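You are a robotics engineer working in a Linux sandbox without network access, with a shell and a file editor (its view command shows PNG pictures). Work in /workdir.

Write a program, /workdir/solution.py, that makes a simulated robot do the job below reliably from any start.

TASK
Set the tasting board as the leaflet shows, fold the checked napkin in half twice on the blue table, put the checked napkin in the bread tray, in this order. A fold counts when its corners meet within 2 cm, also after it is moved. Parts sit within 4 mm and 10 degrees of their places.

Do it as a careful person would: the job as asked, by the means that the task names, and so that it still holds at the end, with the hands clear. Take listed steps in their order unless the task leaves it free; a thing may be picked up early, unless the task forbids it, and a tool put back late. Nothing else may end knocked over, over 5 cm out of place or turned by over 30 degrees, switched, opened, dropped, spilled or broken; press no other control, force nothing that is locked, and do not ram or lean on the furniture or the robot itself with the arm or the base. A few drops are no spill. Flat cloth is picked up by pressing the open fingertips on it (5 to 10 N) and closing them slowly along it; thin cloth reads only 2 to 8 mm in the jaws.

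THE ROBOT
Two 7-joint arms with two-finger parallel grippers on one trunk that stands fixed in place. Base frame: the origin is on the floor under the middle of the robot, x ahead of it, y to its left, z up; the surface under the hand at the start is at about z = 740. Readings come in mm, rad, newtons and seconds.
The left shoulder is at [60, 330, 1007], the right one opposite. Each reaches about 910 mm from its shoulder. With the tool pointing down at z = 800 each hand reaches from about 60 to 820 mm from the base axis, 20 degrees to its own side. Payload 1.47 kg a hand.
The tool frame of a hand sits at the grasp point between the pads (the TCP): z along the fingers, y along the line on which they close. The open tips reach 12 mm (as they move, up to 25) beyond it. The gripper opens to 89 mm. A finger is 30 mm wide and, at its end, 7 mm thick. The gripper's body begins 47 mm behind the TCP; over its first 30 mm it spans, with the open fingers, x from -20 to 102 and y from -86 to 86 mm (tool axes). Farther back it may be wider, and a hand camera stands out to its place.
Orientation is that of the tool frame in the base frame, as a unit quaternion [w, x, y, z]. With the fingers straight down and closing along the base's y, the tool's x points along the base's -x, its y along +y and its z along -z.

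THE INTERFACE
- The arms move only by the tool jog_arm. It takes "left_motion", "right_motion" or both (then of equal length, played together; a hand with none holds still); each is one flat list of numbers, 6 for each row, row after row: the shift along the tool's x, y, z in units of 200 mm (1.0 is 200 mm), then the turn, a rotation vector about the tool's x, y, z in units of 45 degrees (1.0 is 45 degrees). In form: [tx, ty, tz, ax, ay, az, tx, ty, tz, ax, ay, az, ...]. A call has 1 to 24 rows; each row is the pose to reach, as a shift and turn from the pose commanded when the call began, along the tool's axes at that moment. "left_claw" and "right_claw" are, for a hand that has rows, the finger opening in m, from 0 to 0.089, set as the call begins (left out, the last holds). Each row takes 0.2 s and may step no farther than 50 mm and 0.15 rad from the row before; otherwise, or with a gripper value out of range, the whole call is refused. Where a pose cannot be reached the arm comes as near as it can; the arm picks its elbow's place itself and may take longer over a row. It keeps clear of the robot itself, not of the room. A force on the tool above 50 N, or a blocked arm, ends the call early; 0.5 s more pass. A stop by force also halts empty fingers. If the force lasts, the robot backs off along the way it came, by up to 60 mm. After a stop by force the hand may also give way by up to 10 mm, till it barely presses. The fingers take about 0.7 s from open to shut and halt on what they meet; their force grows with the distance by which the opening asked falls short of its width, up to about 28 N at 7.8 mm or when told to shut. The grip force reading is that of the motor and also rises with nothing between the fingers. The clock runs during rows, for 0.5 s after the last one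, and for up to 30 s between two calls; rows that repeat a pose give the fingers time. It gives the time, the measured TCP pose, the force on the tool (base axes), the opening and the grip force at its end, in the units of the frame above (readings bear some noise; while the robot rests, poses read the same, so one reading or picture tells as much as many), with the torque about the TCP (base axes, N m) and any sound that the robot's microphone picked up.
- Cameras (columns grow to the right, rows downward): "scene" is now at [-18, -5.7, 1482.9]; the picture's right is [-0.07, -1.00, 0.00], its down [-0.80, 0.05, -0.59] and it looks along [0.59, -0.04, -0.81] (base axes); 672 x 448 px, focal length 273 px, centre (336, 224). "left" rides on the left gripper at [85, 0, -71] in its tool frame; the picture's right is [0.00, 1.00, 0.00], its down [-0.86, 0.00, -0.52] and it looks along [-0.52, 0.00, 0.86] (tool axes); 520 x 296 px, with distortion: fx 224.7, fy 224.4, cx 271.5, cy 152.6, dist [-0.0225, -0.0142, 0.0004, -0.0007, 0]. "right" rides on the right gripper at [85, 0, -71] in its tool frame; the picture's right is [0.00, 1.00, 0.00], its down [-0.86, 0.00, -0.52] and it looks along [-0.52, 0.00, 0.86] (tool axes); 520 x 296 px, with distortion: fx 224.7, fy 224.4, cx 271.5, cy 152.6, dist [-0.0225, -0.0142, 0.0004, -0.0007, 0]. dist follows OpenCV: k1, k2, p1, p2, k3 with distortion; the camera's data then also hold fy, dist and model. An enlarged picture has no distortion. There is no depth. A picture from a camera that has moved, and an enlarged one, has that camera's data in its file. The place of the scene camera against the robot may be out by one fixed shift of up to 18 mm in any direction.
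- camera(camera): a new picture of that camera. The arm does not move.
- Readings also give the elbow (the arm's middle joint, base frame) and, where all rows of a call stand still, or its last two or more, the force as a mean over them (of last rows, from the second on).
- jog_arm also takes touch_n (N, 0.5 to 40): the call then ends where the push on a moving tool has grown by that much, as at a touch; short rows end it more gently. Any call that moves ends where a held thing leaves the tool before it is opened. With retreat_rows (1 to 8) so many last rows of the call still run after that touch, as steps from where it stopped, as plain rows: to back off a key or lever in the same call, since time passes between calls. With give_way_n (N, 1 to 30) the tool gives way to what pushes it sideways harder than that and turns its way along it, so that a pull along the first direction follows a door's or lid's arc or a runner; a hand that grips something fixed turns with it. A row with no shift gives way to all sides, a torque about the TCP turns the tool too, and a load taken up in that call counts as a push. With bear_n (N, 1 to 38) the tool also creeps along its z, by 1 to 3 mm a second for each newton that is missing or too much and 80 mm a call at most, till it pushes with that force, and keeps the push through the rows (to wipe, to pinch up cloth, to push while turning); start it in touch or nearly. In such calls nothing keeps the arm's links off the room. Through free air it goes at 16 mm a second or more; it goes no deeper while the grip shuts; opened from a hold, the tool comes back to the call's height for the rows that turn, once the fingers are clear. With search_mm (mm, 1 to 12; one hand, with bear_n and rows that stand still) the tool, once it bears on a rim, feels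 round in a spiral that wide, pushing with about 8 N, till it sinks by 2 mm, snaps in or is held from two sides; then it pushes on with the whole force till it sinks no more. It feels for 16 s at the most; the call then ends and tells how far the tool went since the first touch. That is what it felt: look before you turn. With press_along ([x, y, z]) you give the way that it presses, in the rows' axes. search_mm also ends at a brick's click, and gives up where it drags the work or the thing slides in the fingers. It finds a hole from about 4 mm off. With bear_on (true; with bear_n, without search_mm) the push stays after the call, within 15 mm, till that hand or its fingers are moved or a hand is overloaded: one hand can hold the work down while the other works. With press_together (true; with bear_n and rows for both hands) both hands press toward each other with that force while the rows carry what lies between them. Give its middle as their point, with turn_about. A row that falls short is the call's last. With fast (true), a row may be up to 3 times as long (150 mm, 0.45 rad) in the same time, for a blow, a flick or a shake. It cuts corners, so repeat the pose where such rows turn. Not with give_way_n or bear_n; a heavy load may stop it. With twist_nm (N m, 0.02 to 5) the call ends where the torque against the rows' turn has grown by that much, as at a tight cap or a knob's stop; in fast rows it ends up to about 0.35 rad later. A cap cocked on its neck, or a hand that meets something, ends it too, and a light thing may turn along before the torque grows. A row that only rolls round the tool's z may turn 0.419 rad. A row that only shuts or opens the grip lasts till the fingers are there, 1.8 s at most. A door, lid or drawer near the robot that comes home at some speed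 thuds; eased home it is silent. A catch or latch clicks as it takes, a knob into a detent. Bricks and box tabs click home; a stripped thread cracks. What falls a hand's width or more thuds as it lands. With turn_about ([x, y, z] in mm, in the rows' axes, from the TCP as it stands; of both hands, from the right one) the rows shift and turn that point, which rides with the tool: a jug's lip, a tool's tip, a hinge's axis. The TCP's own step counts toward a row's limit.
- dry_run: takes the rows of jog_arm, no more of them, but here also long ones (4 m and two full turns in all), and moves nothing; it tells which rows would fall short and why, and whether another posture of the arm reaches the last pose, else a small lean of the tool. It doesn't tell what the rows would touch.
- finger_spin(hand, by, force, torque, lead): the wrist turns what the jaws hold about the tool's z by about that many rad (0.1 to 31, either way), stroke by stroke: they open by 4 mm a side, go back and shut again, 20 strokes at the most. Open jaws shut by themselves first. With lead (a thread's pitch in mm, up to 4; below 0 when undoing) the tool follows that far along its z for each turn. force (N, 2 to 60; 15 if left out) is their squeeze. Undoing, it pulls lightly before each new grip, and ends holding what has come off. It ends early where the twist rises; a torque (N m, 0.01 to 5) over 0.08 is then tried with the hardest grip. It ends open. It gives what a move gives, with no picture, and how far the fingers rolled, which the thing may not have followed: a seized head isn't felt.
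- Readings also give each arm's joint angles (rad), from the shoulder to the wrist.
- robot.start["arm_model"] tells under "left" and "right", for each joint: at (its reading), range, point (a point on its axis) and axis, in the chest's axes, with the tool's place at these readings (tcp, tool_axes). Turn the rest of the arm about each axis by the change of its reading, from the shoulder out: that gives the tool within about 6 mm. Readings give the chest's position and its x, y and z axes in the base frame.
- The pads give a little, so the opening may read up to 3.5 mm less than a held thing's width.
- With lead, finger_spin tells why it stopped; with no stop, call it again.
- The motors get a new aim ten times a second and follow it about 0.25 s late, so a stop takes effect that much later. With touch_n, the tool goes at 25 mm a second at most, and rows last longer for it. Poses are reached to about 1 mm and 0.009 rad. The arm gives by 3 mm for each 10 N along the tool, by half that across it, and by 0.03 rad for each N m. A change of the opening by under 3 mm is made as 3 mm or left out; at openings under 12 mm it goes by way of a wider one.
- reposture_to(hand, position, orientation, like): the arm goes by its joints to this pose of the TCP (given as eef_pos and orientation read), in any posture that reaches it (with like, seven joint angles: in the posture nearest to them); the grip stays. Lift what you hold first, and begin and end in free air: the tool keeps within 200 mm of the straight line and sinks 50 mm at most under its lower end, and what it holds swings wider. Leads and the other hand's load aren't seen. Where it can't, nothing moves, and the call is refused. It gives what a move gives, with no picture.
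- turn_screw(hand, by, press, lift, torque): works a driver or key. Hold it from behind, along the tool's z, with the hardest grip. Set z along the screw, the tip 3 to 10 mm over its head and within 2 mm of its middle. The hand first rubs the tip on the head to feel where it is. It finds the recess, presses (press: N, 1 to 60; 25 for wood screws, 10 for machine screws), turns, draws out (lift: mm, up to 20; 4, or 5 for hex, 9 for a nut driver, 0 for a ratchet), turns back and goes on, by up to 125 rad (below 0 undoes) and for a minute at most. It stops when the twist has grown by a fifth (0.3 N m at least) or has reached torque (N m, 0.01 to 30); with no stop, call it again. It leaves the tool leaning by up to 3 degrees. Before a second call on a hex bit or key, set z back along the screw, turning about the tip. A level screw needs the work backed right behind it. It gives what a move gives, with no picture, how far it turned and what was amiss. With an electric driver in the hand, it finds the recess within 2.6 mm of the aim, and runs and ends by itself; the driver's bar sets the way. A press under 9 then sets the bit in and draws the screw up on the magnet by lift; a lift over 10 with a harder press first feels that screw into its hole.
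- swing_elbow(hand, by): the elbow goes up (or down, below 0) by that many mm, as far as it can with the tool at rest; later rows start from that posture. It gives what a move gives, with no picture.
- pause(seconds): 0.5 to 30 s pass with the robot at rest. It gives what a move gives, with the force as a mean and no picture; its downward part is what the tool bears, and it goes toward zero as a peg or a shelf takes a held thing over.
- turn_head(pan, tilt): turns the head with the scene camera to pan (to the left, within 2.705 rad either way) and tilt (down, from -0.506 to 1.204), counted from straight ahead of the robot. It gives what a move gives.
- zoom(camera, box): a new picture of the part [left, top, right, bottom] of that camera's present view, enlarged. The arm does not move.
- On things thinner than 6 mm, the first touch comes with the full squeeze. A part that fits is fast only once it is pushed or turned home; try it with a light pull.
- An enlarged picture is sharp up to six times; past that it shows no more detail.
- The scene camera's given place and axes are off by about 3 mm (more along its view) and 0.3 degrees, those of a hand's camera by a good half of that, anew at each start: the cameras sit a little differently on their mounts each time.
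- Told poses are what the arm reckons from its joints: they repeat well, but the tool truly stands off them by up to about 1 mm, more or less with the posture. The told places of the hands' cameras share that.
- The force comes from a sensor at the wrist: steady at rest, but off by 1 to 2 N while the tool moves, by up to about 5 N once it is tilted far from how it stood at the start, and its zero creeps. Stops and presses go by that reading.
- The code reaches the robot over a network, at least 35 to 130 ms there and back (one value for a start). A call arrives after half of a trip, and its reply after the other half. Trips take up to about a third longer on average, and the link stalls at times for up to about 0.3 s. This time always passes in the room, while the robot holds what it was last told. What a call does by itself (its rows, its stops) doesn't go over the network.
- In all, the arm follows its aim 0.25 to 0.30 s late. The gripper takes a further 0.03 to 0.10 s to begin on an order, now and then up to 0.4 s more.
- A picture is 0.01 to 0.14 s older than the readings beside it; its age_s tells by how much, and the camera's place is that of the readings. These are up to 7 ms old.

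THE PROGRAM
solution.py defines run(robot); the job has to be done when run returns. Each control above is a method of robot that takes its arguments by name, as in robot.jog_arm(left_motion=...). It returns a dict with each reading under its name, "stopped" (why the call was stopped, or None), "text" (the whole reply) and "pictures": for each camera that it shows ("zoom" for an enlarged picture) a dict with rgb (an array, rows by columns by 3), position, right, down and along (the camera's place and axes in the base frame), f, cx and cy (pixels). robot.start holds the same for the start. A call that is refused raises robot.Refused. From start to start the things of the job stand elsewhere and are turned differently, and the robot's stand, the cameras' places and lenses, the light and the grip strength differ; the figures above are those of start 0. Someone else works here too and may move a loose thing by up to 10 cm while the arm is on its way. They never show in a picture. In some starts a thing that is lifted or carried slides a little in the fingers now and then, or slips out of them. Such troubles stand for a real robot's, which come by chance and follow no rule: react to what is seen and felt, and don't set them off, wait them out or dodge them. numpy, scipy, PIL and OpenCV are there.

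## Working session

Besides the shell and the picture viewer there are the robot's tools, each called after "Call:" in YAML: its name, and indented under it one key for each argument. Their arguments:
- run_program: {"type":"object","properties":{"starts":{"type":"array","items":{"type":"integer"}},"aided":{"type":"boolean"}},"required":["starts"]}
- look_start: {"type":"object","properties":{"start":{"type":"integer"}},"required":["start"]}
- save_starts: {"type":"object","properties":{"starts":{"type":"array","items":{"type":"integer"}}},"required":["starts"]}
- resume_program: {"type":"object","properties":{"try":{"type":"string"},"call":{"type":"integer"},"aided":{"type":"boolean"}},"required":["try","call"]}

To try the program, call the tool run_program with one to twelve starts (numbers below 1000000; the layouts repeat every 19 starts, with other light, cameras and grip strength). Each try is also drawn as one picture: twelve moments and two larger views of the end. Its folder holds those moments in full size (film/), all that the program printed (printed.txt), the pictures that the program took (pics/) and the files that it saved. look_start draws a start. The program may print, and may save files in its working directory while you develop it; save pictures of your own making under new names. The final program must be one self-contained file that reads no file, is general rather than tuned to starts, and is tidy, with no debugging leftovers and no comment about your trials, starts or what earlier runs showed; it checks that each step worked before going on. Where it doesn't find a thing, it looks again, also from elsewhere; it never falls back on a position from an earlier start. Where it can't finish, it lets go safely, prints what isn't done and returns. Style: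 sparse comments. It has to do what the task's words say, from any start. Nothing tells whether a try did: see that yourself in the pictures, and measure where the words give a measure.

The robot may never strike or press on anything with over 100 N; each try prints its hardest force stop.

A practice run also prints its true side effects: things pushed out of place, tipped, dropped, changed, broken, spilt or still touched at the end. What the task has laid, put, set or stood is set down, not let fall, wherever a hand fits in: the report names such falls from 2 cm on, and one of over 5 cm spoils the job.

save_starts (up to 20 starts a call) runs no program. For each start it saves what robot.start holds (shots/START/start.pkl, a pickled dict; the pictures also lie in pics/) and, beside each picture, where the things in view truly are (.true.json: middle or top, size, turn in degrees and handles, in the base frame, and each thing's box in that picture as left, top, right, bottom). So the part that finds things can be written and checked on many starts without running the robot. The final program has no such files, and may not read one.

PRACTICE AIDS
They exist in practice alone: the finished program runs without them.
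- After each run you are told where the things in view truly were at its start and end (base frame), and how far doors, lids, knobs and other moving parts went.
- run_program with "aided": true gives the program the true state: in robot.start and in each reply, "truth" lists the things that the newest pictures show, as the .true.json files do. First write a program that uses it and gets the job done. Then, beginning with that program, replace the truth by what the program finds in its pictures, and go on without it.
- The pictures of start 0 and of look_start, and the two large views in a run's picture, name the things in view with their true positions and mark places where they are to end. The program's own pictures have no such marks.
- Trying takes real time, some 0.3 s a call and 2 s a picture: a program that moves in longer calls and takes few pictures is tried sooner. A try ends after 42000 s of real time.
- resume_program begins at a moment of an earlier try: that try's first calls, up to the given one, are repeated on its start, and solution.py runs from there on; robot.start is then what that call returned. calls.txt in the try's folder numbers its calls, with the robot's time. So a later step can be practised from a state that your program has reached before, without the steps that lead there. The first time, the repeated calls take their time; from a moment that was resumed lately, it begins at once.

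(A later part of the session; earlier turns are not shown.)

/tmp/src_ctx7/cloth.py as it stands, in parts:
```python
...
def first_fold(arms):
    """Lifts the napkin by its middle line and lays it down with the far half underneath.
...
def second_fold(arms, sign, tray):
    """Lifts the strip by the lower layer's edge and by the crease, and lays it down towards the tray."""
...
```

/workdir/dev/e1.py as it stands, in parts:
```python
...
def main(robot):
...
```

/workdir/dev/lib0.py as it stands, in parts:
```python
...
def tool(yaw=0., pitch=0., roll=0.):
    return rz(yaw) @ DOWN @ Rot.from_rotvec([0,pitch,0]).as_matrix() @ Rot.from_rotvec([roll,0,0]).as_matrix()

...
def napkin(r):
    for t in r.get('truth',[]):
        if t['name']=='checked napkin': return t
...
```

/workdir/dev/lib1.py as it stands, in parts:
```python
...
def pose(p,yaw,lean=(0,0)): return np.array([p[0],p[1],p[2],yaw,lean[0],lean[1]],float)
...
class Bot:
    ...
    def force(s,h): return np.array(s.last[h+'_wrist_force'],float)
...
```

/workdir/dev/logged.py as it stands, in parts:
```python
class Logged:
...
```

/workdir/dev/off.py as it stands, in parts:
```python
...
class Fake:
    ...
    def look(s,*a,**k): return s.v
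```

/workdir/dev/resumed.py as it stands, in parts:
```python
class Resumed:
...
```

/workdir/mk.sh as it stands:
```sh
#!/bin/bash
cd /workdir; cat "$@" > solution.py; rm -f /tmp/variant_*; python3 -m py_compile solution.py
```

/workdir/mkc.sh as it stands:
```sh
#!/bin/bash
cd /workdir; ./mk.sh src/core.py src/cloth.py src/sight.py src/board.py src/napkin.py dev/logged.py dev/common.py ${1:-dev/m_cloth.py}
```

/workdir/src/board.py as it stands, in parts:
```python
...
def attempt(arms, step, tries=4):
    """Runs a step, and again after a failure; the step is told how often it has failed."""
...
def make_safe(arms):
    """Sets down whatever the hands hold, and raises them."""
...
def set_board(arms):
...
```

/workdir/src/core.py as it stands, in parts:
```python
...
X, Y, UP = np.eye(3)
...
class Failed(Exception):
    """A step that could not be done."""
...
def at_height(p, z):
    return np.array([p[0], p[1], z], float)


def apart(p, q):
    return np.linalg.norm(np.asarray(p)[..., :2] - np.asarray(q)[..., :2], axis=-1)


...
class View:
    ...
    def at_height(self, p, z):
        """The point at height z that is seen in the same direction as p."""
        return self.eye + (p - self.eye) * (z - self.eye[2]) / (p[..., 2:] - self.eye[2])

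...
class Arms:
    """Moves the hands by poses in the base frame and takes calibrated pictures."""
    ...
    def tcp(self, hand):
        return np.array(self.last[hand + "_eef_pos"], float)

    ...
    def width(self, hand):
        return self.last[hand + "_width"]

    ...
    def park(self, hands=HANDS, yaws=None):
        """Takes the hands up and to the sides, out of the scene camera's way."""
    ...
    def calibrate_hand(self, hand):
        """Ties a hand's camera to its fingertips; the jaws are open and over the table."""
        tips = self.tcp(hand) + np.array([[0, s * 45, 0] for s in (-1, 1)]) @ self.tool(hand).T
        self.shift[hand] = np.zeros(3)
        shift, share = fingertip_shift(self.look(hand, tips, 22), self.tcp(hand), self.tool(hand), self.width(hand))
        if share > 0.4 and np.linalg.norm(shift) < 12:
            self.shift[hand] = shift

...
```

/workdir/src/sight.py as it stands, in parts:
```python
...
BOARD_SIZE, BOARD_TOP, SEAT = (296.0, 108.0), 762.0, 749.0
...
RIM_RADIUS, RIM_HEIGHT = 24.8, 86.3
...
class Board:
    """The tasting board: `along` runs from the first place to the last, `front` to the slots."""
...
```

```bash
cd /workdir && cat dev/logged.py dev/common.py dev/m_cloth.py dev/m_board.py dev/mont.py; ls dev runs | head -150
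```

```text
class Logged:
    def __init__(s, robot):
        s.r = robot; s.f = open('log.txt', 'w'); s.n = 0; s.start = robot.start; s.Refused = robot.Refused
    def __getattr__(s, k):
        fn = getattr(s.r, k)
        def call(**a):
            import sys
            fr = sys._getframe(1); names = []
            while fr and len(names) < 4 and fr.f_code.co_name != 'run':
                if fr.f_code.co_name not in ('play', 'follow', 'move', 'shift_by', '<lambda>', 'attempt', '<listcomp>', '<dictcomp>'): names.append(fr.f_code.co_name)
                fr = fr.f_back
            r = fn(**a); s.n += 1
            t = f"{s.n} {k[:6]} {'<'.join(names)}"
            for h in ('left', 'right'):
                if h + '_motion' in a and h + '_eef_pos' in r:
                    t += f" | {h[0]} {np.round(r[h+'_eef_pos'],1).tolist()} F{np.round(r[h+'_wrist_force'],1).tolist()} w{r[h+'_width']}"
            if r.get('stopped'): t += ' STOP ' + r['stopped'][:70]
            s.f.write(t + '\n'); s.f.flush()
            return r
        return call


def variant(n):
    import os
    k=0
    while True:
        try: os.close(os.open(f'/tmp/variant_{k}',os.O_CREAT|os.O_EXCL)); return k%n
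        except FileExistsError: k+=1
def truth(robot,name):
    for t in robot.camera(camera='scene')['truth']:
        if t['name']==name: return t
def corners(robot): return np.array(truth(robot,'checked napkin')['own_corners'],float)
def report(robot,tag,d,c):
    C=corners(robot); m=C.mean(0); I=lambda v:np.round(v).astype(int).tolist()
    print(tag,'d',I((C-m)@d),'c',I((C-m)@c),'z',I(C[:,2]-741),'SPREAD',round(max(np.linalg.norm(p-q) for p in C for q in C))); return C
def local(robot,tag,S,d,c):
    C=corners(robot)-S; print(tag,[[int(round(p@d+180)),int(round(p@c+90)),int(p[2])] for p in C]); return C
def tips(p,yaw,lean=(0,0),opening=0):
    P=pose(p,yaw,lean); return shifted(P,-axes(P)[:,2]*tip_reach(opening))
class Resumed:
    def __init__(s, robot):
        s.r = robot; pics = {c: robot.camera(camera=c)['pictures'][c] for c in ('scene', 'left', 'right')}
        s.start = dict(robot.pause(seconds=0.5), pictures=pics)
    def __getattr__(s, k): return getattr(s.r, k)


def loc(robot,tag,S):
    C=corners(robot)[[1,2,0,3]]-S; print(tag,[[int(round(p@ALONG+180)),int(round(p@ACROSS+90)),int(p[2])] for p in C],round(max(np.linalg.norm(p-q) for p in C for q in C)))
def rel(robot,tag,d):
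    C=corners(robot)[[1,2,0,3]]; m=C.mean(0); c=np.cross(d,UP); I=lambda v:np.round(v).astype(int).tolist()
    print(tag,'u',I((C-m)@d),'v',I((C-m)@c),'SPREAD',round(max(np.linalg.norm(p-q) for p in C for q in C))); return m
_ch=check_hold
def check_hold(arms,hands):
    print([arms.width(h) for h in hands],end=' '); _ch(arms,hands)
def run(robot):
    robot=Logged(robot); arms=Arms(robot)
    try:
        strip=first_fold(arms); print(strip[:2]); loc(robot,'strip',strip)
        second_fold(arms,strip); loc(robot,'fold2',strip)
        put_in_tray(arms); arms.park([L])
        t=truth(robot,'bread tray'); way=heading(wrap(math.radians(t['yaw']),PI/2,PI/2))
        d=rel(robot,'tray',-way)-t['top']; print('corner in tray',round(d@way),round(d@np.cross(UP,way)))
        arms.look('scene',t['top'],150)
    except (Failed,robot.Refused) as e: print('FAILED',e)


_pd = press_down
def press_down(arms, goal, depth, below):
    m, c = _pd(arms, goal, depth, below)
    print(f'[{m:.1f} {c[0]:.0f},{c[1]:.0f}]' if abs(m) > 2 else '.', end=''); return m, c
_rh = rim_in_hand
def rim_in_hand(arms, view, e):
    r = _rh(arms, view, e)
    if np.abs(r - e).max() > 2.5: print('rim', (r - e).round(1), end='')
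    return r
COUNTS=[]
_rb = refit_board
def refit_board(arms, view, board, wells, slots):
    r=_rb(arms, view, board, wells, slots)
    if r is None: print('nofit', end=' ')
    return r
_ff=fit_flat_card
def fit_flat_card(v,f,c):
    r=_ff(v,f,c); print('face',f.mean(0)[:2].round(),len(f),r and round(math.degrees(r[1]))); return r
_se=Survey.search
def search(self,arms,found):
    if not found(): print('SEARCH',end=' ')
    return _se(self,arms,found)
Survey.search=search
def run(robot):
    arms = Arms(Logged(robot))
    try:
        arms.calibrate_hand(R); arms.park(['left'])
        set_board(arms); arms.park([R]); print('DONE')
    except (Failed, robot.Refused) as e: print('FAILED', e)
import sys, glob
from PIL import Image, ImageDraw
out=sys.argv[1]; cols=int(sys.argv[2]); sc=float(sys.argv[3]); fs=sys.argv[4:]
ims=[Image.open(f).convert('RGB') for f in fs]
ims=[i.resize((int(i.width*sc),int(i.height*sc)),Image.LANCZOS) for i in ims]
w=max(i.width for i in ims);h=max(i.height for i in ims)
rows=(len(ims)+cols-1)//cols
M=Image.new('RGB',(w*cols,h*rows))
for k,i in enumerate(ims):
    ImageDraw.Draw(i).text((3,3),fs[k].split('/')[-1][:-4],fill=(255,255,0))
    M.paste(i,(w*(k%cols),h*(k//cols)))
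M.save(out)
dev:
b1.py
b2.py
common.py
dev_sum.py
e1.py
e10.py
e11.py
e12.py
e13.py
e14.py
e2.py
e3.py
e4.py
e5.py
e6.py
e7.py
e8.py
e9.py
f1.py
f2.py
f3.py
f4.py
ik.py
lay.py
lib0.py
lib1.py
lib2.py
logged.py
m_board.py
m_cloth.py
m_flat.py
m_flat2.py
m_park.py
mont.py
off.py
old
resumed.py
t10.py
t11.py
t3.py
t4.py
t5.py
t6.py
t7.py
t8.py
t9.py
t_cal.py
t_sight.py
t_sight2.py
top.py
tops.py
viz.py
zs.py

runs:
002_start0
003_start0
004_start0
005_start0
006_start0
007_start0
008_start0
008_start19
008_start38
008_start57
009_start0
009_start19
009_start38
009_start57
010_start0
010_start19
011_start19
012_start19
013_start19
014_start19
015_start0
016_start0
017_start0
017_start19
018_start0
018_start19
019_start0
020_start0
020_start19
020_start38
020_start57
021_start0
022_start0
022_start19
022_start38
022_start57
023_start0
024_start0
025_start0
025_start19
025_start38
025_start57
026_start0
026_start19
026_start38
026_start57
027_start0
028_start0
028_start19
028_start38
028_start57
029_start0
030_start0
031_start0
032_start0
033_start0
034_start0
035_start0
036_start0
037_start0
038_start0
039_start0
040_start0
041_start0
042_start0
043_start0
044_start0
045_start0
045_start19
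045_start38
045_start57
046_start19
047_start19
048_start19
049_start19
050_start19
051_start0
052_start19
053_start0
053_start13
054_start0
054_start13
054_start6
055_start6
056_start1
056_start13
056_start17
056_start6
057_start13
057_start17
057_start6
058_start6
059_start0
059_start13
```

View /workdir/start0/pics/000_scene.png

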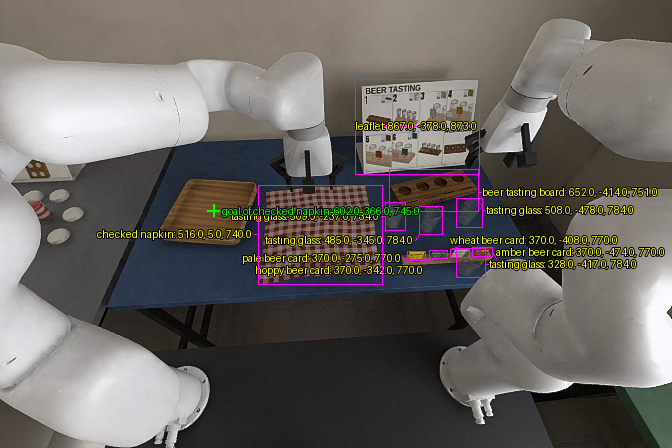

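```bash
cd /workdir && cat > src/main.py <<'EOF'


# ---------------------------------------------------------------- the job

def run(robot):
    arms = Arms(robot)
    steps = [("set the tasting board", set_board), ("fold the napkin", fold_napkin),
             ("put the napkin in the tray", put_in_tray)]
    try:
        arms.calibrate_hand(R)
        arms.park([L])
        while steps:
            steps[0][1](arms)
            steps.pop(0)
    except (Failed, robot.Refused) as problem:
        print(f"Stopped: {problem}. Not done: {', '.join(name for name, _ in steps)}.")
    with contextlib.suppress(Failed, robot.Refused):
        make_safe(arms)
        arms.park()
EOF
cat >> src/napkin.py <<'EOF'


def fold_napkin(arms):
    second_fold(arms, attempt(arms, lambda _: first_fold(arms)))
EOF
cat > mkf.sh <<'EOF'
#!/bin/bash
cd /workdir; ./mk.sh src/core.py src/cloth.py src/sight.py src/board.py src/napkin.py src/main.py "$@"
EOF
chmod +x mkf.sh; ./mkf.sh; wc -l solution.py
```

```text
1437 solution.py
```

Call:
run_program:
  starts: [30,8,10,16]

```text
start 30: the program ran to its end; ended at 495 s after 358 calls; force stops 0; side effects: none; picture: runs/076_start30/film.png
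truly, at the start (base frame, mm): beer tasting board middle [638.0, -420.0, 751.0], turned -88.0 degrees; tasting glass middle [423.0, -341.0, 784.0], turned 39.0 degrees; wheat beer card middle [320.0, -458.0, 770.0], turned -90.0 degrees; tasting glass middle [270.0, -293.0, 784.0], turned 65.0 degrees; pale beer card middle [320.0, -326.0, 770.0], turned -90.0 degrees; tasting glass middle [250.0, -419.0, 784.0], turned -108.0 degrees; amber beer card middle [320.0, -524.0, 770.0], turned -90.0 degrees; tasting glass middle [407.0, -505.0, 784.0], turned 98.0 degrees; hoppy beer card middle [320.0, -392.0, 770.0], turned -90.0 degrees; checked napkin middle [496.0, -57.0, 740.0], its own corners [[314.0, 133.0, 741.0], [309.0, -230.0, 741.0], [669.0, -241.0, 741.0], [673.0, 123.0, 741.0]], 100% lying open; blue table top [595.0, -80.0, 740.0], turned -90.0 degrees; bread tray top [525.0, 330.0, 745.0], turned -78.0 degrees; bread tray middle [525.0, 330.0, 755.0], turned -78.0 degrees
truly, at the end (base frame, mm): beer tasting board middle [639.0, -420.0, 751.0], turned -88.0 degrees; tasting glass middle [653.0, -310.0, 793.0], turned 41.0 degrees; wheat beer card middle [596.0, -313.0, 774.0], turned -88.0 degrees; tasting glass middle [655.0, -382.0, 793.0], turned 56.0 degrees; pale beer card middle [599.0, -384.0, 774.0], turned -88.0 degrees; tasting glass middle [657.0, -454.0, 793.0], turned -107.0 degrees; amber beer card middle [601.0, -456.0, 774.0], turned -88.0 degrees; tasting glass middle [660.0, -525.0, 793.0], turned 98.0 degrees; hoppy beer card middle [604.0, -529.0, 774.0], turned -88.0 degrees; checked napkin middle [530.0, 331.0, 749.0], its own corners [[636.0, 261.0, 747.0], [631.0, 268.0, 748.0], [633.0, 273.0, 752.0], [633.0, 272.0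, 746.0]], 26% lying open; blue table top [595.0, -80.0, 740.0], turned -90.0 degrees; bread tray top [525.0, 330.0, 745.0], turned -78.0 degrees; domed lid middle [480.0, 785.0, 748.0], turned -90.0 degrees; strawberry tiramisu cup middle [480.0, 875.0, 770.0], turned -50.0 degrees; domed lid middle [570.0, 785.0, 748.0], turned -90.0 degrees; bread tray middle [525.0, 330.0, 755.0], turned -78.0 degrees

start 8: the program ran to its end; ended at 571 s after 434 calls; force stops 0; side effects: none; picture: runs/076_start8/film.png
truly, at the start (base frame, mm): beer tasting board middle [628.0, -309.0, 751.0], turned -86.0 degrees; tasting glass middle [380.0, -339.0, 784.0], turned -169.0 degrees; wheat beer card middle [320.0, -358.0, 770.0], turned -90.0 degrees; tasting glass middle [457.0, -457.0, 784.0], turned -77.0 degrees; pale beer card middle [320.0, -226.0, 770.0], turned -90.0 degrees; tasting glass middle [507.0, -342.0, 784.0], turned -175.0 degrees; amber beer card middle [320.0, -424.0, 770.0], turned -90.0 degrees; tasting glass middle [262.0, -256.0, 784.0], turned 85.0 degrees; hoppy beer card middle [320.0, -292.0, 770.0], turned -90.0 degrees; checked napkin middle [497.0, 40.0, 740.0], its own corners [[319.0, 234.0, 741.0], [306.0, -128.0, 741.0], [666.0, -148.0, 741.0], [679.0, 215.0, 741.0]], 100% lying open; blue table top [595.0, 20.0, 740.0], turned -90.0 degrees; bread tray top [574.0, 402.0, 745.0], turned -87.0 degrees; leaflet middle [809.0, -275.0, 873.0], turned -91.0 degrees
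truly, at the end (base frame, mm): beer tasting board middle [631.0, -308.0, 751.0], turned -86.0 degrees; tasting glass middle [645.0, -272.0, 793.0], turned 179.0 degrees; wheat beer card middle [582.0, -203.0, 774.0], turned -86.0 degrees; tasting glass middle [657.0, -415.0, 793.0], turned -75.0 degrees; pale beer card middle [589.0, -276.0, 774.0], turned -86.0 degrees; tasting glass middle [651.0, -342.0, 793.0], turned -174.0 degrees; amber beer card middle [594.0, -347.0, 774.0], turned -85.0 degrees; tasting glass middle [639.0, -199.0, 793.0], turned 46.0 degrees; hoppy beer card middle [599.0, -419.0, 774.0], turned -85.0 degrees; checked napkin middle [583.0, 401.0, 748.0], its own corners [[679.0, 317.0, 747.0], [675.0, 323.0, 748.0], [677.0, 327.0, 752.0], [674.0, 324.0, 746.0]], 26% lying open; blue table top [595.0, 20.0, 740.0], turned -90.0 degrees; bread tray top [574.0, 402.0, 745.0], turned -87.0 degrees; domed lid middle [480.0, 885.0, 748.0], turned -90.0 degrees; bread tray middle [574.0, 402.0, 755.0], turned -87.0 degrees
an arm was stopped: stopped in row 3 (right hand): the held thing left the tool; the commanded pose is now the measured one; trying again
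an arm was stopped: stopped in row 10 (right hand): the held thing left the tool; the commanded pose is now the measured one; trying again

start 10: the program ran to its end; ended at 556 s after 434 calls; force stops 0; side effects: none; picture: runs/076_start10/film.png
truly, at the start (base frame, mm): beer tasting board middle [666.0, -297.0, 751.0], turned -101.0 degrees; tasting glass middle [515.0, -176.0, 784.0], turned 23.0 degrees; wheat beer card middle [370.0, -308.0, 770.0], turned -90.0 degrees; tasting glass middle [321.0, -152.0, 784.0], turned -11.0 degrees; pale beer card middle [370.0, -175.0, 770.0], turned -90.0 degrees; tasting glass middle [496.0, -290.0, 784.0], turned -99.0 degrees; amber beer card middle [370.0, -374.0, 770.0], turned -90.0 degrees; tasting glass middle [429.0, -403.0, 784.0], turned 141.0 degrees; hoppy beer card middle [370.0, -242.0, 770.0], turned -90.0 degrees; checked napkin middle [547.0, 102.0, 740.0], its own corners [[366.0, 293.0, 741.0], [360.0, -70.0, 741.0], [719.0, -83.0, 741.0], [725.0, 281.0, 741.0]], 100% lying open; blue table top [645.0, 70.0, 740.0], turned -90.0 degrees; bread tray top [477.0, 481.0, 745.0], turned -110.0 degrees
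truly, at the end (base frame, mm): beer tasting board middle [663.0, -297.0, 751.0], turned -102.0 degrees; tasting glass middle [701.0, -194.0, 793.0], turned 23.0 degrees; wheat beer card middle [370.0, -308.0, 770.0], turned -90.0 degrees; tasting glass middle [357.0, 12.0, 765.0], turned -48.0 degrees; pale beer card middle [370.0, -175.0, 770.0], turned -90.0 degrees; tasting glass middle [686.0, -263.0, 793.0], turned -87.0 degrees; amber beer card middle [370.0, -374.0, 770.0], turned -90.0 degrees; tasting glass middle [658.0, -405.0, 793.0], turned 63.0 degrees; hoppy beer card middle [370.0, -242.0, 770.0], turned -90.0 degrees; checked napkin middle [547.0, 102.0, 740.0], its own corners [[366.0, 293.0, 741.0], [360.0, -70.0, 741.0], [719.0, -83.0, 741.0], [725.0, 281.0, 741.0]], 100% lying open; blue table top [645.0, 70.0, 740.0], turned -90.0 degrees; bread tray top [477.0, 481.0, 745.0], turned -110.0 degrees; bread tray middle [477.0, 481.0, 755.0], turned -110.0 degrees
the glass does not go into its well; trying again
an arm was stopped: stopped in row 4 (right hand): the held thing left the tool; the commanded pose is now the measured one; trying again
the glass does not go into its well; trying again
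the glass does not go into its well; trying again
an arm was stopped: stopped in row 16 (right hand): the held thing left the tool; the commanded pose is now the measured one; trying again
a glass or card is not in sight; trying again
a glass or card is not in sight; trying again
Stopped: a glass or card is not in sight. Not done: set the tasting board, fold the napkin, put the napkin in the tray.

start 16: the program ran to its end; ended at 460 s after 347 calls; force stops 0; side effects: none; picture: runs/076_start16/film.png
truly, at the start (base frame, mm): beer tasting board middle [588.0, -335.0, 751.0], turned -88.0 degrees; tasting glass middle [470.0, -224.0, 784.0], turned -151.0 degrees; wheat beer card middle [370.0, -358.0, 770.0], turned -90.0 degrees; tasting glass middle [288.0, -329.0, 784.0], turned 54.0 degrees; pale beer card middle [370.0, -225.0, 770.0], turned -90.0 degrees; tasting glass middle [470.0, -486.0, 784.0], turned 116.0 degrees; amber beer card middle [370.0, -424.0, 770.0], turned -90.0 degrees; tasting glass middle [383.0, -516.0, 784.0], turned 156.0 degrees; hoppy beer card middle [370.0, -292.0, 770.0], turned -90.0 degrees; checked napkin middle [517.0, 52.0, 740.0], its own corners [[343.0, 249.0, 741.0], [323.0, -113.0, 741.0], [682.0, -139.0, 741.0], [702.0, 224.0, 741.0]], 100% lying open; blue table top [645.0, 20.0, 740.0], turned -90.0 degrees; bread tray top [602.0, 439.0, 745.0], turned -107.0 degrees
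truly, at the end (base frame, mm): beer tasting board middle [592.0, -336.0, 751.0], turned -88.0 degrees; tasting glass middle [604.0, -226.0, 793.0], turned -151.0 degrees; wheat beer card middle [548.0, -229.0, 774.0], turned -88.0 degrees; tasting glass middle [608.0, -298.0, 793.0], turned 54.0 degrees; pale beer card middle [551.0, -301.0, 774.0], turned -88.0 degrees; tasting glass middle [614.0, -443.0, 793.0], turned 116.0 degrees; amber beer card middle [554.0, -373.0, 774.0], turned -88.0 degrees; tasting glass middle [610.0, -370.0, 793.0], turned 156.0 degrees; hoppy beer card middle [554.0, -445.0, 774.0], turned -88.0 degrees; checked napkin middle [608.0, 438.0, 748.0], its own corners [[671.0, 326.0, 747.0], [664.0, 333.0, 748.0], [669.0, 338.0, 752.0], [670.0, 336.0, 746.0]], 26% lying open; blue table top [645.0, 20.0, 740.0], turned -90.0 degrees; bread tray top [602.0, 439.0, 745.0], turned -107.0 degrees; bread tray middle [602.0, 439.0, 755.0], turned -107.0 degrees; domed lid middle [530.0, 885.0, 748.0], turned -90.0 degrees
```

View /workdir/runs/076_start10/film.png

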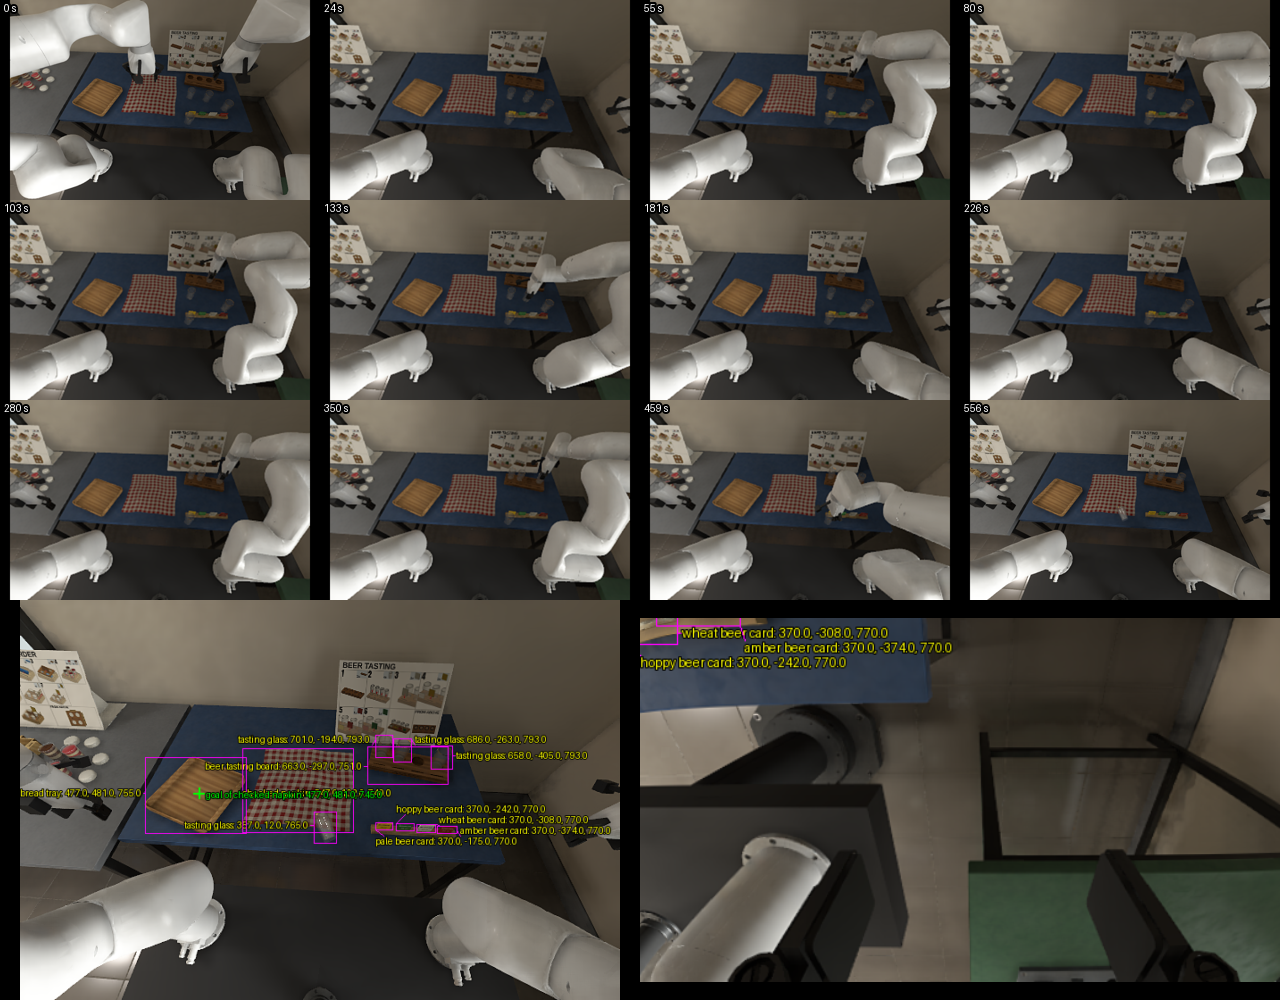

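```bash
cd /workdir/runs/076_start10 && ls; ls pics | grep -v json | tr '\n' ' '; head -c 1500 calls.txt; cat printed.txt
```

```text
calls.txt
film
film.png
pics
printed.txt
solution.py
000_left.png 000_right.png 000_scene.png 001_zoom.png 008_zoom.png 009_zoom.png 010_zoom.png 011_zoom.png 016_right.png 019_zoom.png 020_zoom.png 021_zoom.png 022_zoom.png 027_zoom.png 032_right.png 035_right.png 039_right.png 106_zoom.png 107_zoom.png 108_zoom.png 109_zoom.png 114_zoom.png 119_right.png 122_right.png 128_zoom.png 129_zoom.png 130_zoom.png 131_zoom.png 136_zoom.png 140_right.png 143_right.png 147_right.png 157_zoom.png 159_zoom.png 160_zoom.png 161_zoom.png 162_zoom.png 167_zoom.png 172_right.png 175_right.png 178_right.png 194_zoom.png 196_zoom.png 197_zoom.png 198_zoom.png 199_zoom.png 204_zoom.png 208_right.png 212_right.png 215_right.png 275_zoom.png 276_zoom.png 277_zoom.png 278_zoom.png 282_zoom.png 286_right.png 290_right.png 293_right.png 352_zoom.png 353_zoom.png 354_zoom.png 355_zoom.png 359_zoom.png 363_right.png 366_right.png 370_right.png 379_zoom.png 381_zoom.png 382_zoom.png 383_zoom.png 384_zoom.png 389_zoom.png 393_right.png 398_zoom.png 399_zoom.png 400_zoom.png 401_zoom.png 404_right.png 407_right.png 411_right.png 414_right.png 417_right.png 420_right.png 425_zoom.png 426_zoom.png 427_zoom.png 428_zoom.png 431_right.png 434_right.png 438_right.png 441_right.png 444_right.png 447_right.png 452_zoom.png 453_zoom.png 454_zoom.png 455_zoom.png 458_right.png 461_right.png 465_right.png 468_right.png 471_right.png 474_right.png 1 0.1 s zoom
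2 5.5 s jog_arm
3 6.6 s jog_arm
4 10.0 s jog_arm
5 11.3 s reposture_to
6 11.4 s zoom
7 11.6 s zoom
8 11.7 s zoom
9 11.9 s zoom
10 14.6 s jog_arm
11 18.4 s jog_arm
12 20.6 s jog_arm
13 20.7 s camera
14 24.1 s jog_arm
15 24.2 s zoom
16 24.4 s zoom
17 24.5 s zoom
18 24.6 s zoom
19 27.1 s jog_arm
20 30.5 s jog_arm
21 32.3 s jog_arm
22 32.4 s zoom
23 33.3 s jog_arm
24 35.3 s jog_arm
25 37.1 s jog_arm
26 37.2 s camera
27 39.5 s jog_arm
28 40.3 s jog_arm
29 40.5 s camera
30 44.3 s jog_arm
31 45.3 s jog_arm
32 45.5 s camera
33 46.5 s jog_arm
34 47.5 s jog_arm
35 48.5 s jog_arm
36 49.6 s jog_arm
37 51.5 s jog_arm
38 53.1 s jog_arm
39 54.4 s jog_arm
40 55.4 s jog_arm
41 56.4 s jog_arm
42 57.4 s jog_arm
43 58.5 s jog_arm
44 60.2 s jog_arm
45 61.9 s jog_arm
46 63.1 s jog_arm
47 64.2 s jog_arm
48 65.2 s jog_arm
49 66.2 s jog_arm
50 67.2 s jog_arm
51 69.1 s jog_arm
52 70.7 s jog_arm
53 71.9 s jog_arm
54 73.0 s jog_arm
55 74.0 s jog_arm
56 75.1 s jog_arm
57 76.1 s jog_arm
58 77.9 s jog_arm
59 79.5 s jog_arm
60 80.7 s jog_arm
61 81.8 s jog_arm
62 82.8 s jog_arm
63 83.8 s jog_arm
64 85.6 s jog_arm
65 87.2 s jog_arm
66 88.5 s jog_arm
67 89.5 s jog_arm
68 90.6 s jog_arm
69 91.6 s jog_arm
70 92.6 s jog_arm
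71 94.5 s jog_arm
72 96.1 s jog_arm
73 97.3 s jog_arm
74 98.4 s jog_arm
75 99.4 s jog_arm
76 100.4 s jog_arm
77 101.5 s jog_arm
78 103.2 s jog_arm
79 104.9 s jog_arm
80 106.1 s jog_arm
81 111.3 s jog_arm
82 112.2 s jog_arm
83 113.6 s jog_arm
84 115.2 s jog_arm
85 116.5 s jog_arm
8the glass does not go into its well; trying again
an arm was stopped: stopped in row 4 (right hand): the held thing left the tool; the commanded pose is now the measured one; trying again
the glass does not go into its well; trying again
the glass does not go into its well; trying again
an arm was stopped: stopped in row 16 (right hand): the held thing left the tool; the commanded pose is now the measured one; trying again
a glass or card is not in sight; trying again
a glass or card is not in sight; trying again
Stopped: a glass or card is not in sight. Not done: set the tasting board, fold the napkin, put the napkin in the tray.
```

```bash
cd /workdir && cat > dev/m_seat.py <<'EOF'


_pd = press_down
def press_down(arms, goal, depth, below):
    m, c = _pd(arms, goal, depth, below)
    T=arms.robot.camera(camera='right')['truth']
    g=min([t for t in T if t['name']=='tasting glass'],key=lambda t:apart(t['middle'],arms.tcp(R)))
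    b=[t for t in T if 'board' in t['name']][0]
    B=Board(at_height(b['middle'],BOARD_TOP),math.radians(b['yaw']))
    w=min(B.wells,key=lambda w:apart(w,g['middle']))
    print(f'[{m:.1f} c {c[0]:.0f},{c[1]:.0f}] glass-well',(np.array(g['middle'])-w).round(1),'tcp-well',(arms.tcp(R)-w).round(1),'pose',arms.pose(R)[3:].round(3),'F',arms.force(R)); return m, c
def run(robot):
    arms = Arms(Logged(robot))
    print([t for t in robot.start['truth'] if 'glass' in t['name']][0])
    global attempt
    n=[0]; _at=attempt
    def attempt(arms,step,tries=4):
        n[0]+=1
        if n[0]>2: raise Failed('end')
        return _at(arms,step,1)
    try:
        arms.calibrate_hand(R); arms.park(['left']); print(arms.shift)
        set_board(arms); arms.park([R]); print('DONE')
    except (Failed, robot.Refused) as e: print('FAILED', e)
EOF
./mkc.sh dev/m_seat.py
```

```text
(no output)
```

Call:
run_program:
  starts: [10]
  aided: true

```text
start 10: the program crashed; ended at 52 s after 39 calls; force stops 0; side effects: taster2 is still touched; picture: runs/077_start10/film.png
truly, at the start (base frame, mm): beer tasting board middle [666.0, -297.0, 751.0], turned -101.0 degrees; tasting glass middle [515.0, -176.0, 784.0], turned 23.0 degrees; wheat beer card middle [370.0, -308.0, 770.0], turned -90.0 degrees; tasting glass middle [321.0, -152.0, 784.0], turned -11.0 degrees; pale beer card middle [370.0, -175.0, 770.0], turned -90.0 degrees; tasting glass middle [496.0, -290.0, 784.0], turned -99.0 degrees; amber beer card middle [370.0, -374.0, 770.0], turned -90.0 degrees; tasting glass middle [429.0, -403.0, 784.0], turned 141.0 degrees; hoppy beer card middle [370.0, -242.0, 770.0], turned -90.0 degrees; checked napkin middle [547.0, 102.0, 740.0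], its own corners [[366.0, 293.0, 741.0], [360.0, -70.0, 741.0], [719.0, -83.0, 741.0], [725.0, 281.0, 741.0]], 100% lying open; blue table top [645.0, 70.0, 740.0], turned -90.0 degrees; bread tray top [477.0, 481.0, 745.0], turned -110.0 degrees
truly, at the end (base frame, mm): beer tasting board middle [666.0, -297.0, 751.0], turned -101.0 degrees; tasting glass middle [515.0, -176.0, 784.0], turned 23.0 degrees; wheat beer card middle [370.0, -308.0, 770.0], turned -90.0 degrees; tasting glass middle [321.0, -152.0, 784.0], turned -11.0 degrees; pale beer card middle [370.0, -175.0, 770.0], turned -90.0 degrees; tasting glass middle [677.0, -336.0, 793.0], turned -95.0 degrees; amber beer card middle [370.0, -374.0, 770.0], turned -90.0 degrees; tasting glass middle [429.0, -403.0, 784.0], turned 141.0 degrees; hoppy beer card middle [370.0, -242.0, 770.0], turned -90.0 degrees; checked napkin middle [547.0, 102.0, 740.0], its own corners [[366.0, 293.0, 741.0], [360.0, -70.0, 741.0], [719.0, -83.0, 741.0], [725.0, 281.0, 741.0]], 100% lying open; blue table top [645.0, 70.0, 740.0], turned -90.0 degrees; bread tray top [477.0, 481.0, 745.0], turned -110.0 degrees; leaflet middle [880.0, -218.0, 873.0], turned -90.0 degrees; bread tray middle [477.0, 481.0, 755.0], turned -110.0 degrees
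{'name': 'tasting glass', 'centre': [515.0, -176.0, 784.0], 'size': [53.0, 53.0, 88.0], 'yaw': 23.0, 'tilt': 0, 'foot_top_z': [740.0, 828.0]}
{'left': array([0., 0., 0.]), 'right': array([ 0.45873274, -0.47291686,  0.42774759]), 'scene': array([0., 0., 0.])}
Traceback (most recent call last):
  File "solution.py", line 1487, in run
    set_board(arms); arms.park([R]); print('DONE')
    ~~~~~~~~~^^^^^^
  File "solution.py", line 1210, in set_board
    filled.append(attempt(arms, lambda _: place_glass(arms, survey(), filled)))
                  ~~~~~~~^^^^^^^^^^^^^^^^^^^^^^^^^^^^^^^^^^^^^^^^^^^^^^^^^^^^^
  File "solution.py", line 1484, in attempt
    return _at(arms,step,1)
  File "solution.py", line 1173, in attempt
    return step(failures)
  File "solution.py", line 1210, in <lambda>
    filled.append(attempt(arms, lambda _: place_glass(arms, survey(), filled)))
                                          ~~~~~~~~~~~^^^^^^^^^^^^^^^^^^^^^^^^
  File "solution.py", line 935, in place_glass
    seat_glass(arms, goal, below)
    ~~~~~~~~~~^^^^^^^^^^^^^^^^^^^
  File "solution.py", line 896, in seat_glass
    missing, contact = press_down(arms, goal, BOARD_TOP + 4 - SEAT, below)
                       ~~~~~~~~~~^^^^^^^^^^^^^^^^^^^^^^^^^^^^^^^^^^^^^^^^^
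  File "solution.py", line 1471, in press_down
    g=min([t for t in T if t['name']=='tasting glass'],key=lambda t:apart(t['middle'],arms.tcp(R)))
  File "solution.py", line 1471, in <lambda>
    g=min([t for t in T if t['name']=='tasting glass'],key=lambda t:apart(t['middle'],arms.tcp(R)))
                                                                          ~^^^^^^^^^^
KeyError: 'middle'
```

```bash
cd /workdir && sed -i "s/\['middle'\]/['centre']/g" dev/m_seat.py && sed -i "s/'F',arms.force(R))/'F',arms.force(R),'goal',goal.round(1),'below',round(below,1),g['tilt'],g['foot_top_z'])/" dev/m_seat.py && cat >> dev/m_seat.py <<'EOF'
_rh = rim_in_hand
def rim_in_hand(arms, view, e):
    r = _rh(arms, view, e)
    g=min([t for t in arms.robot.camera(camera='right')['truth'] if t['name']=='tasting glass'],key=lambda t:apart(t['centre'],arms.tcp(R)))
    print('rim',e.round(1),r.round(1),'true',((np.array(g['centre'])+(RIM_HEIGHT-44)*UP-arms.tcp(R))@arms.tool(R)).round(1),g['tilt'],arms.width(R)); return r
EOF
./mkc.sh dev/m_seat.py
```

```text
(no output)
```

Call:
run_program:
  starts: [10]
  aided: true

```text
start 10: the program ran to its end; ended at 118 s after 95 calls; force stops 0; side effects: none; picture: runs/078_start10/film.png
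truly, at the start (base frame, mm): beer tasting board middle [666.0, -297.0, 751.0], turned -101.0 degrees; tasting glass middle [515.0, -176.0, 784.0], turned 23.0 degrees; wheat beer card middle [370.0, -308.0, 770.0], turned -90.0 degrees; tasting glass middle [321.0, -152.0, 784.0], turned -11.0 degrees; pale beer card middle [370.0, -175.0, 770.0], turned -90.0 degrees; tasting glass middle [496.0, -290.0, 784.0], turned -99.0 degrees; amber beer card middle [370.0, -374.0, 770.0], turned -90.0 degrees; tasting glass middle [429.0, -403.0, 784.0], turned 141.0 degrees; hoppy beer card middle [370.0, -242.0, 770.0], turned -90.0 degrees; checked napkin middle [547.0, 102.0, 740.0], its own corners [[366.0, 293.0, 741.0], [360.0, -70.0, 741.0], [719.0, -83.0, 741.0], [725.0, 281.0, 741.0]], 100% lying open; blue table top [645.0, 70.0, 740.0], turned -90.0 degrees; bread tray top [477.0, 481.0, 745.0], turned -110.0 degrees
truly, at the end (base frame, mm): beer tasting board middle [660.0, -297.0, 751.0], turned -102.0 degrees; tasting glass middle [515.0, -176.0, 784.0], turned 23.0 degrees; wheat beer card middle [370.0, -308.0, 770.0], turned -90.0 degrees; tasting glass middle [321.0, -152.0, 784.0], turned -11.0 degrees; pale beer card middle [370.0, -175.0, 770.0], turned -90.0 degrees; tasting glass middle [497.0, -291.0, 784.0], turned -99.0 degrees; amber beer card middle [370.0, -374.0, 770.0], turned -90.0 degrees; tasting glass middle [429.0, -403.0, 784.0], turned 141.0 degrees; hoppy beer card middle [370.0, -242.0, 770.0], turned -90.0 degrees; checked napkin middle [547.0, 102.0, 740.0], its own corners [[366.0, 293.0, 741.0], [360.0, -70.0, 741.0], [719.0, -83.0, 741.0], [725.0, 281.0, 741.0]], 100% lying open; blue table top [645.0, 70.0, 740.0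], turned -90.0 degrees; bread tray top [477.0, 481.0, 745.0], turned -110.0 degrees; bread tray middle [477.0, 481.0, 755.0], turned -110.0 degrees; leaflet middle [880.0, -218.0, 873.0], turned -90.0 degrees
{'name': 'tasting glass', 'centre': [515.0, -176.0, 784.0], 'size': [53.0, 53.0, 88.0], 'yaw': 23.0, 'tilt': 0, 'foot_top_z': [740.0, 828.0]}
{'left': array([0., 0., 0.]), 'right': array([ 0.54349503, -0.49780839,  0.54197477]), 'scene': array([0., 0., 0.])}
rim [-0.3 -0.2 -4.4] [ 1.   1.7 -5.9] true [-3.7 -0.3 -1.4] 0 52.5
rim [ 1.   1.7 -5.9] [ 1.1  2.  -5.8] true [-2.7  0.8 -1.5] 0 52.5
rim [ 1.   1.7 -5.9] [ 0.7  2.1 -5.6] true [-3.6  0.5 -1.5] 0 52.5
[2.6 c 13,-9] glass-well [ 2.2 -0.6 31. ] tcp-well [ 2.7  2.8 71.7] pose [ 4.531e+00 -2.000e-03 -1.000e-03] F [-1.4  0.1  2.9] goal [ 676.8 -332.2  848.1    4.5    0.     0. ] below 82.1 0 [749.0, 837.0]
[2.3 c 21,-5] glass-well [ 0.2  0.4 31. ] tcp-well [ 0.9  3.9 71.4] pose [ 4.523e+00 -0.000e+00 -3.000e-03] F [-1.4  0.   3.3] goal [ 675.6 -331.3  848.1    4.5    0.     0. ] below 82.1 0 [749.0, 837.0]
[2.4 c 8,-4] glass-well [-0.8  0.4 31. ] tcp-well [-0.6  3.8 71.5] pose [ 4.531e+00 -1.000e-03  1.000e-02] F [-1.4  0.8  3.3] goal [ 674.1 -331.   848.1    4.5    0.     0. ] below 82.1 0 [749.0, 837.0]
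[2.5 c 28,5] glass-well [-0.8  1.4 31. ] tcp-well [-0.5  4.4 71.6] pose [ 4.531e+00 -2.000e-03 -1.000e-03] F [-1.5 -0.1  3.3] goal [ 672.8 -330.3  848.1    4.5    0.     0. ] below 82.1 0 [749.0, 837.0]
[2.5 c 19,11] glass-well [ 0.2  1.4 31. ] tcp-well [ 0.5  4.7 71.6] pose [ 4.523e+00 -0.000e+00 -3.000e-03] F [-1.8  0.   2.8] goal [ 671.3 -330.6  848.1    4.5    0.     0. ] below 82.1 0 [749.0, 837.0]
[2.4 c 26,-9] glass-well [-0.2  1.5 31. ] tcp-well [ 0.5  4.6 71.5] pose [ 4.531e+00  1.000e-03 -2.000e-03] F [-1.8  0.3  5.1] goal [ 670.  -331.3  848.1    4.5    0.     0. ] below 82.1 0 [749.0, 837.0]
[2.4 c -20,-11] glass-well [-1.2  0.5 31. ] tcp-well [-1.   3.5 71.5] pose [4.525e+00 3.000e-03 5.000e-03] F [0. 0. 3.] goal [ 668.6 -330.9  848.1    4.5    0.     0. ] below 82.1 0 [749.0, 837.0]
FAILED the glass does not go into its well
```

```bash
cd /workdir/runs/076_start10/pics && python3 /workdir/dev/mont.py /workdir/pics/a.png 3 0.9 389_zoom.png 393_right.png 398_zoom.png 400_zoom.png 411_right.png 414_right.png; sed -n '345,362p' ../calls.txt
```

```text
345 458.9 s jog_arm
346 459.0 s zoom
347 459.9 s jog_arm
348 461.9 s jog_arm
349 463.7 s jog_arm
350 463.9 s camera
351 467.4 s jog_arm
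352 468.2 s jog_arm
353 469.3 s jog_arm
354 472.8 s jog_arm
355 473.0 s zoom
356 473.1 s zoom
357 473.2 s zoom
358 473.4 s zoom
359 475.9 s jog_arm
360 477.5 s jog_arm
361 477.6 s camera
362 478.7 s jog_arm
```

View /workdir/pics/a.png

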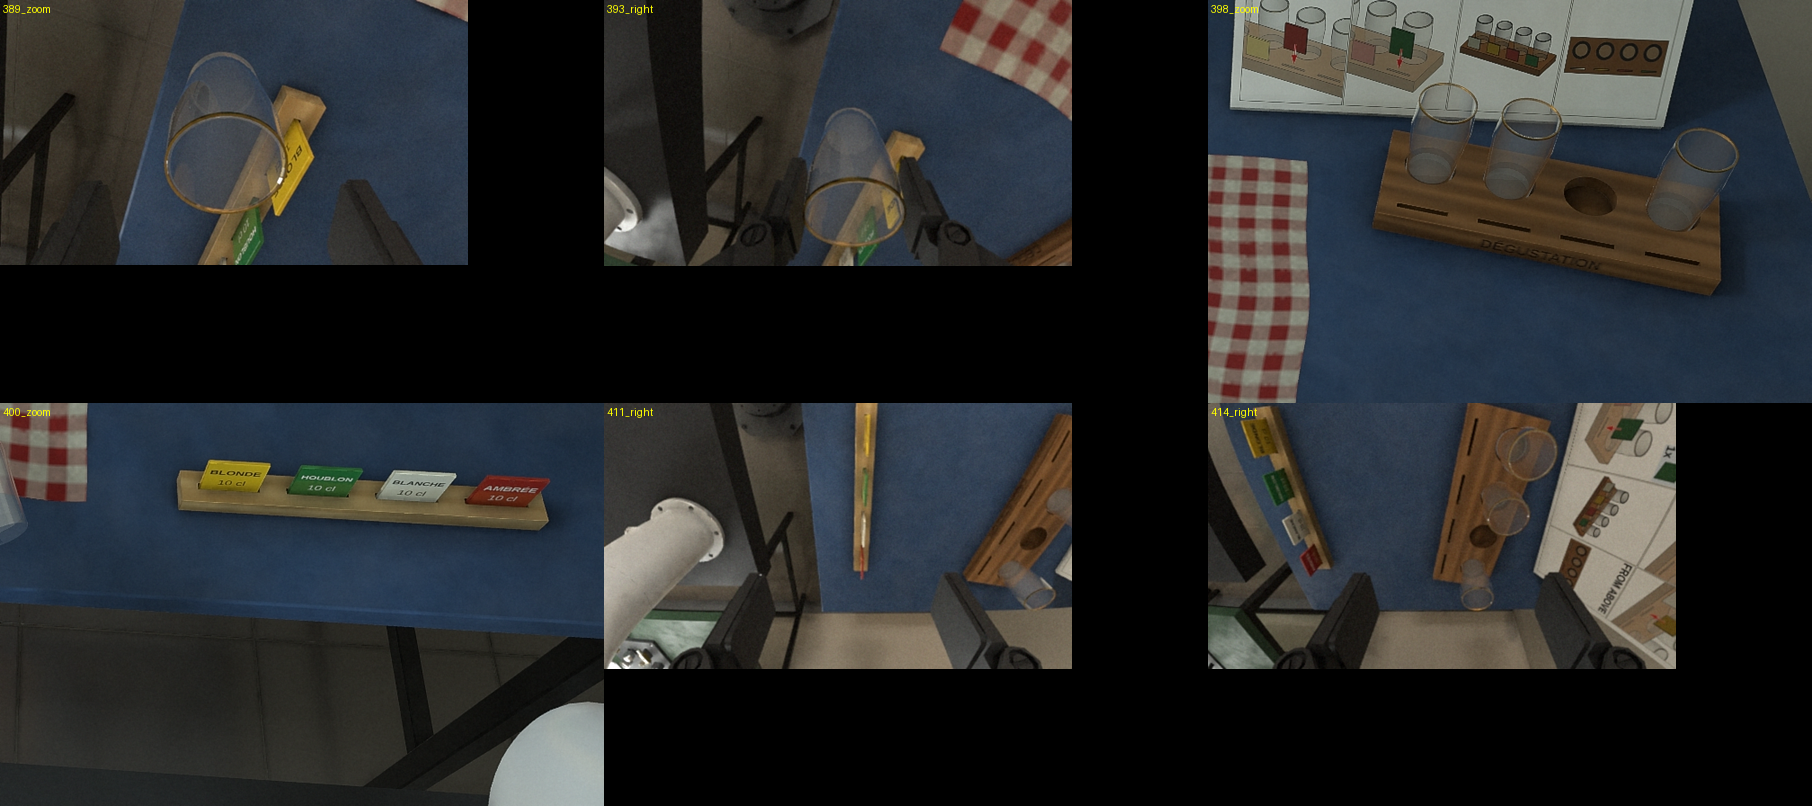

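```bash
cd /workdir && cat > dev/m_slip.py <<'EOF'


def run(robot):
    r=Resumed(robot); arms=Arms(r)
    def g(tag):
        t=min([t for t in robot.camera(camera='right')['truth'] if t['name']=='tasting glass'],key=lambda t:apart(t['centre'],arms.tcp(R)))
        print(tag,arms.tcp(R),arms.width(R),arms.last['right_grasp_force'],arms.force(R),t['centre'],t['tilt'])
    print(robot.start['text'][:300]); print(arms.pose(R))
    g('after stop')
    arms.look('scene',arms.tcp(R),150)
EOF
./mkc.sh dev/m_slip.py
```

```text
(no output)
```

Call:
resume_program:
  try: "076_start10"
  call: 351
  aided: true

```text
start 10: the program ran to its end; ended at 469 s after 6 calls; force stops 0; side effects: none; picture: runs/079_start10/film.png
truly, at the start (base frame, mm): beer tasting board middle [666.0, -297.0, 751.0], turned -101.0 degrees; tasting glass middle [515.0, -176.0, 784.0], turned 23.0 degrees; wheat beer card middle [370.0, -308.0, 770.0], turned -90.0 degrees; tasting glass middle [321.0, -152.0, 784.0], turned -11.0 degrees; pale beer card middle [370.0, -175.0, 770.0], turned -90.0 degrees; tasting glass middle [496.0, -290.0, 784.0], turned -99.0 degrees; amber beer card middle [370.0, -374.0, 770.0], turned -90.0 degrees; tasting glass middle [429.0, -403.0, 784.0], turned 141.0 degrees; hoppy beer card middle [370.0, -242.0, 770.0], turned -90.0 degrees; checked napkin middle [547.0, 102.0, 740.0], its own corners [[366.0, 293.0, 741.0], [360.0, -70.0, 741.0], [719.0, -83.0, 741.0], [725.0, 281.0, 741.0]], 100% lying open; blue table top [645.0, 70.0, 740.0], turned -90.0 degrees; bread tray top [477.0, 481.0, 745.0], turned -110.0 degrees
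truly, at the end (base frame, mm): beer tasting board middle [663.0, -297.0, 751.0], turned -102.0 degrees; wheat beer card middle [370.0, -308.0, 770.0], turned -90.0 degrees; tasting glass middle [357.0, 12.0, 765.0], turned -48.0 degrees; pale beer card middle [370.0, -175.0, 770.0], turned -90.0 degrees; tasting glass middle [686.0, -263.0, 793.0], turned -87.0 degrees; amber beer card middle [370.0, -374.0, 770.0], turned -90.0 degrees; tasting glass middle [658.0, -405.0, 793.0], turned 63.0 degrees; hoppy beer card middle [370.0, -242.0, 770.0], turned -90.0 degrees; checked napkin middle [547.0, 102.0, 740.0], its own corners [[366.0, 293.0, 741.0], [360.0, -70.0, 741.0], [719.0, -83.0, 741.0], [725.0, 281.0, 741.0]], 100% lying open; blue table top [645.0, 70.0, 740.0], turned -90.0 degrees; bread tray top [477.0, 481.0, 745.0], turned -110.0 degrees; bread tray middle [477.0, 481.0, 755.0], turned -110.0 degrees
clock: 467.4
left_eef_pos: [259.7, 599.4, 960.3]
left_orientation: [-0.002, 1.0, 0.002, 0.001]
left_wrist_force: [0.2, -0.6, 0.2]
left_ft_torque: [0.1, 0.05, 0.0]
left_width: 88.8
left_grasp_force: 0.0
left_joint angles: [-0.401, -0.513, -0.471, 2.491, -0.251, 1.127, -0.709]
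left_elbow: [-43.9, 311.
[ 4.01100000e+02 -1.10500000e+02  8.35300000e+02  4.51699034e+00
 -9.93249435e-04  4.35870627e-03]
after stop [ 401.1 -110.5  835.3] 41.6 0.1 [ 0.6  0.1 -0.2] [357.0, 12.0, 765.0] 85
```

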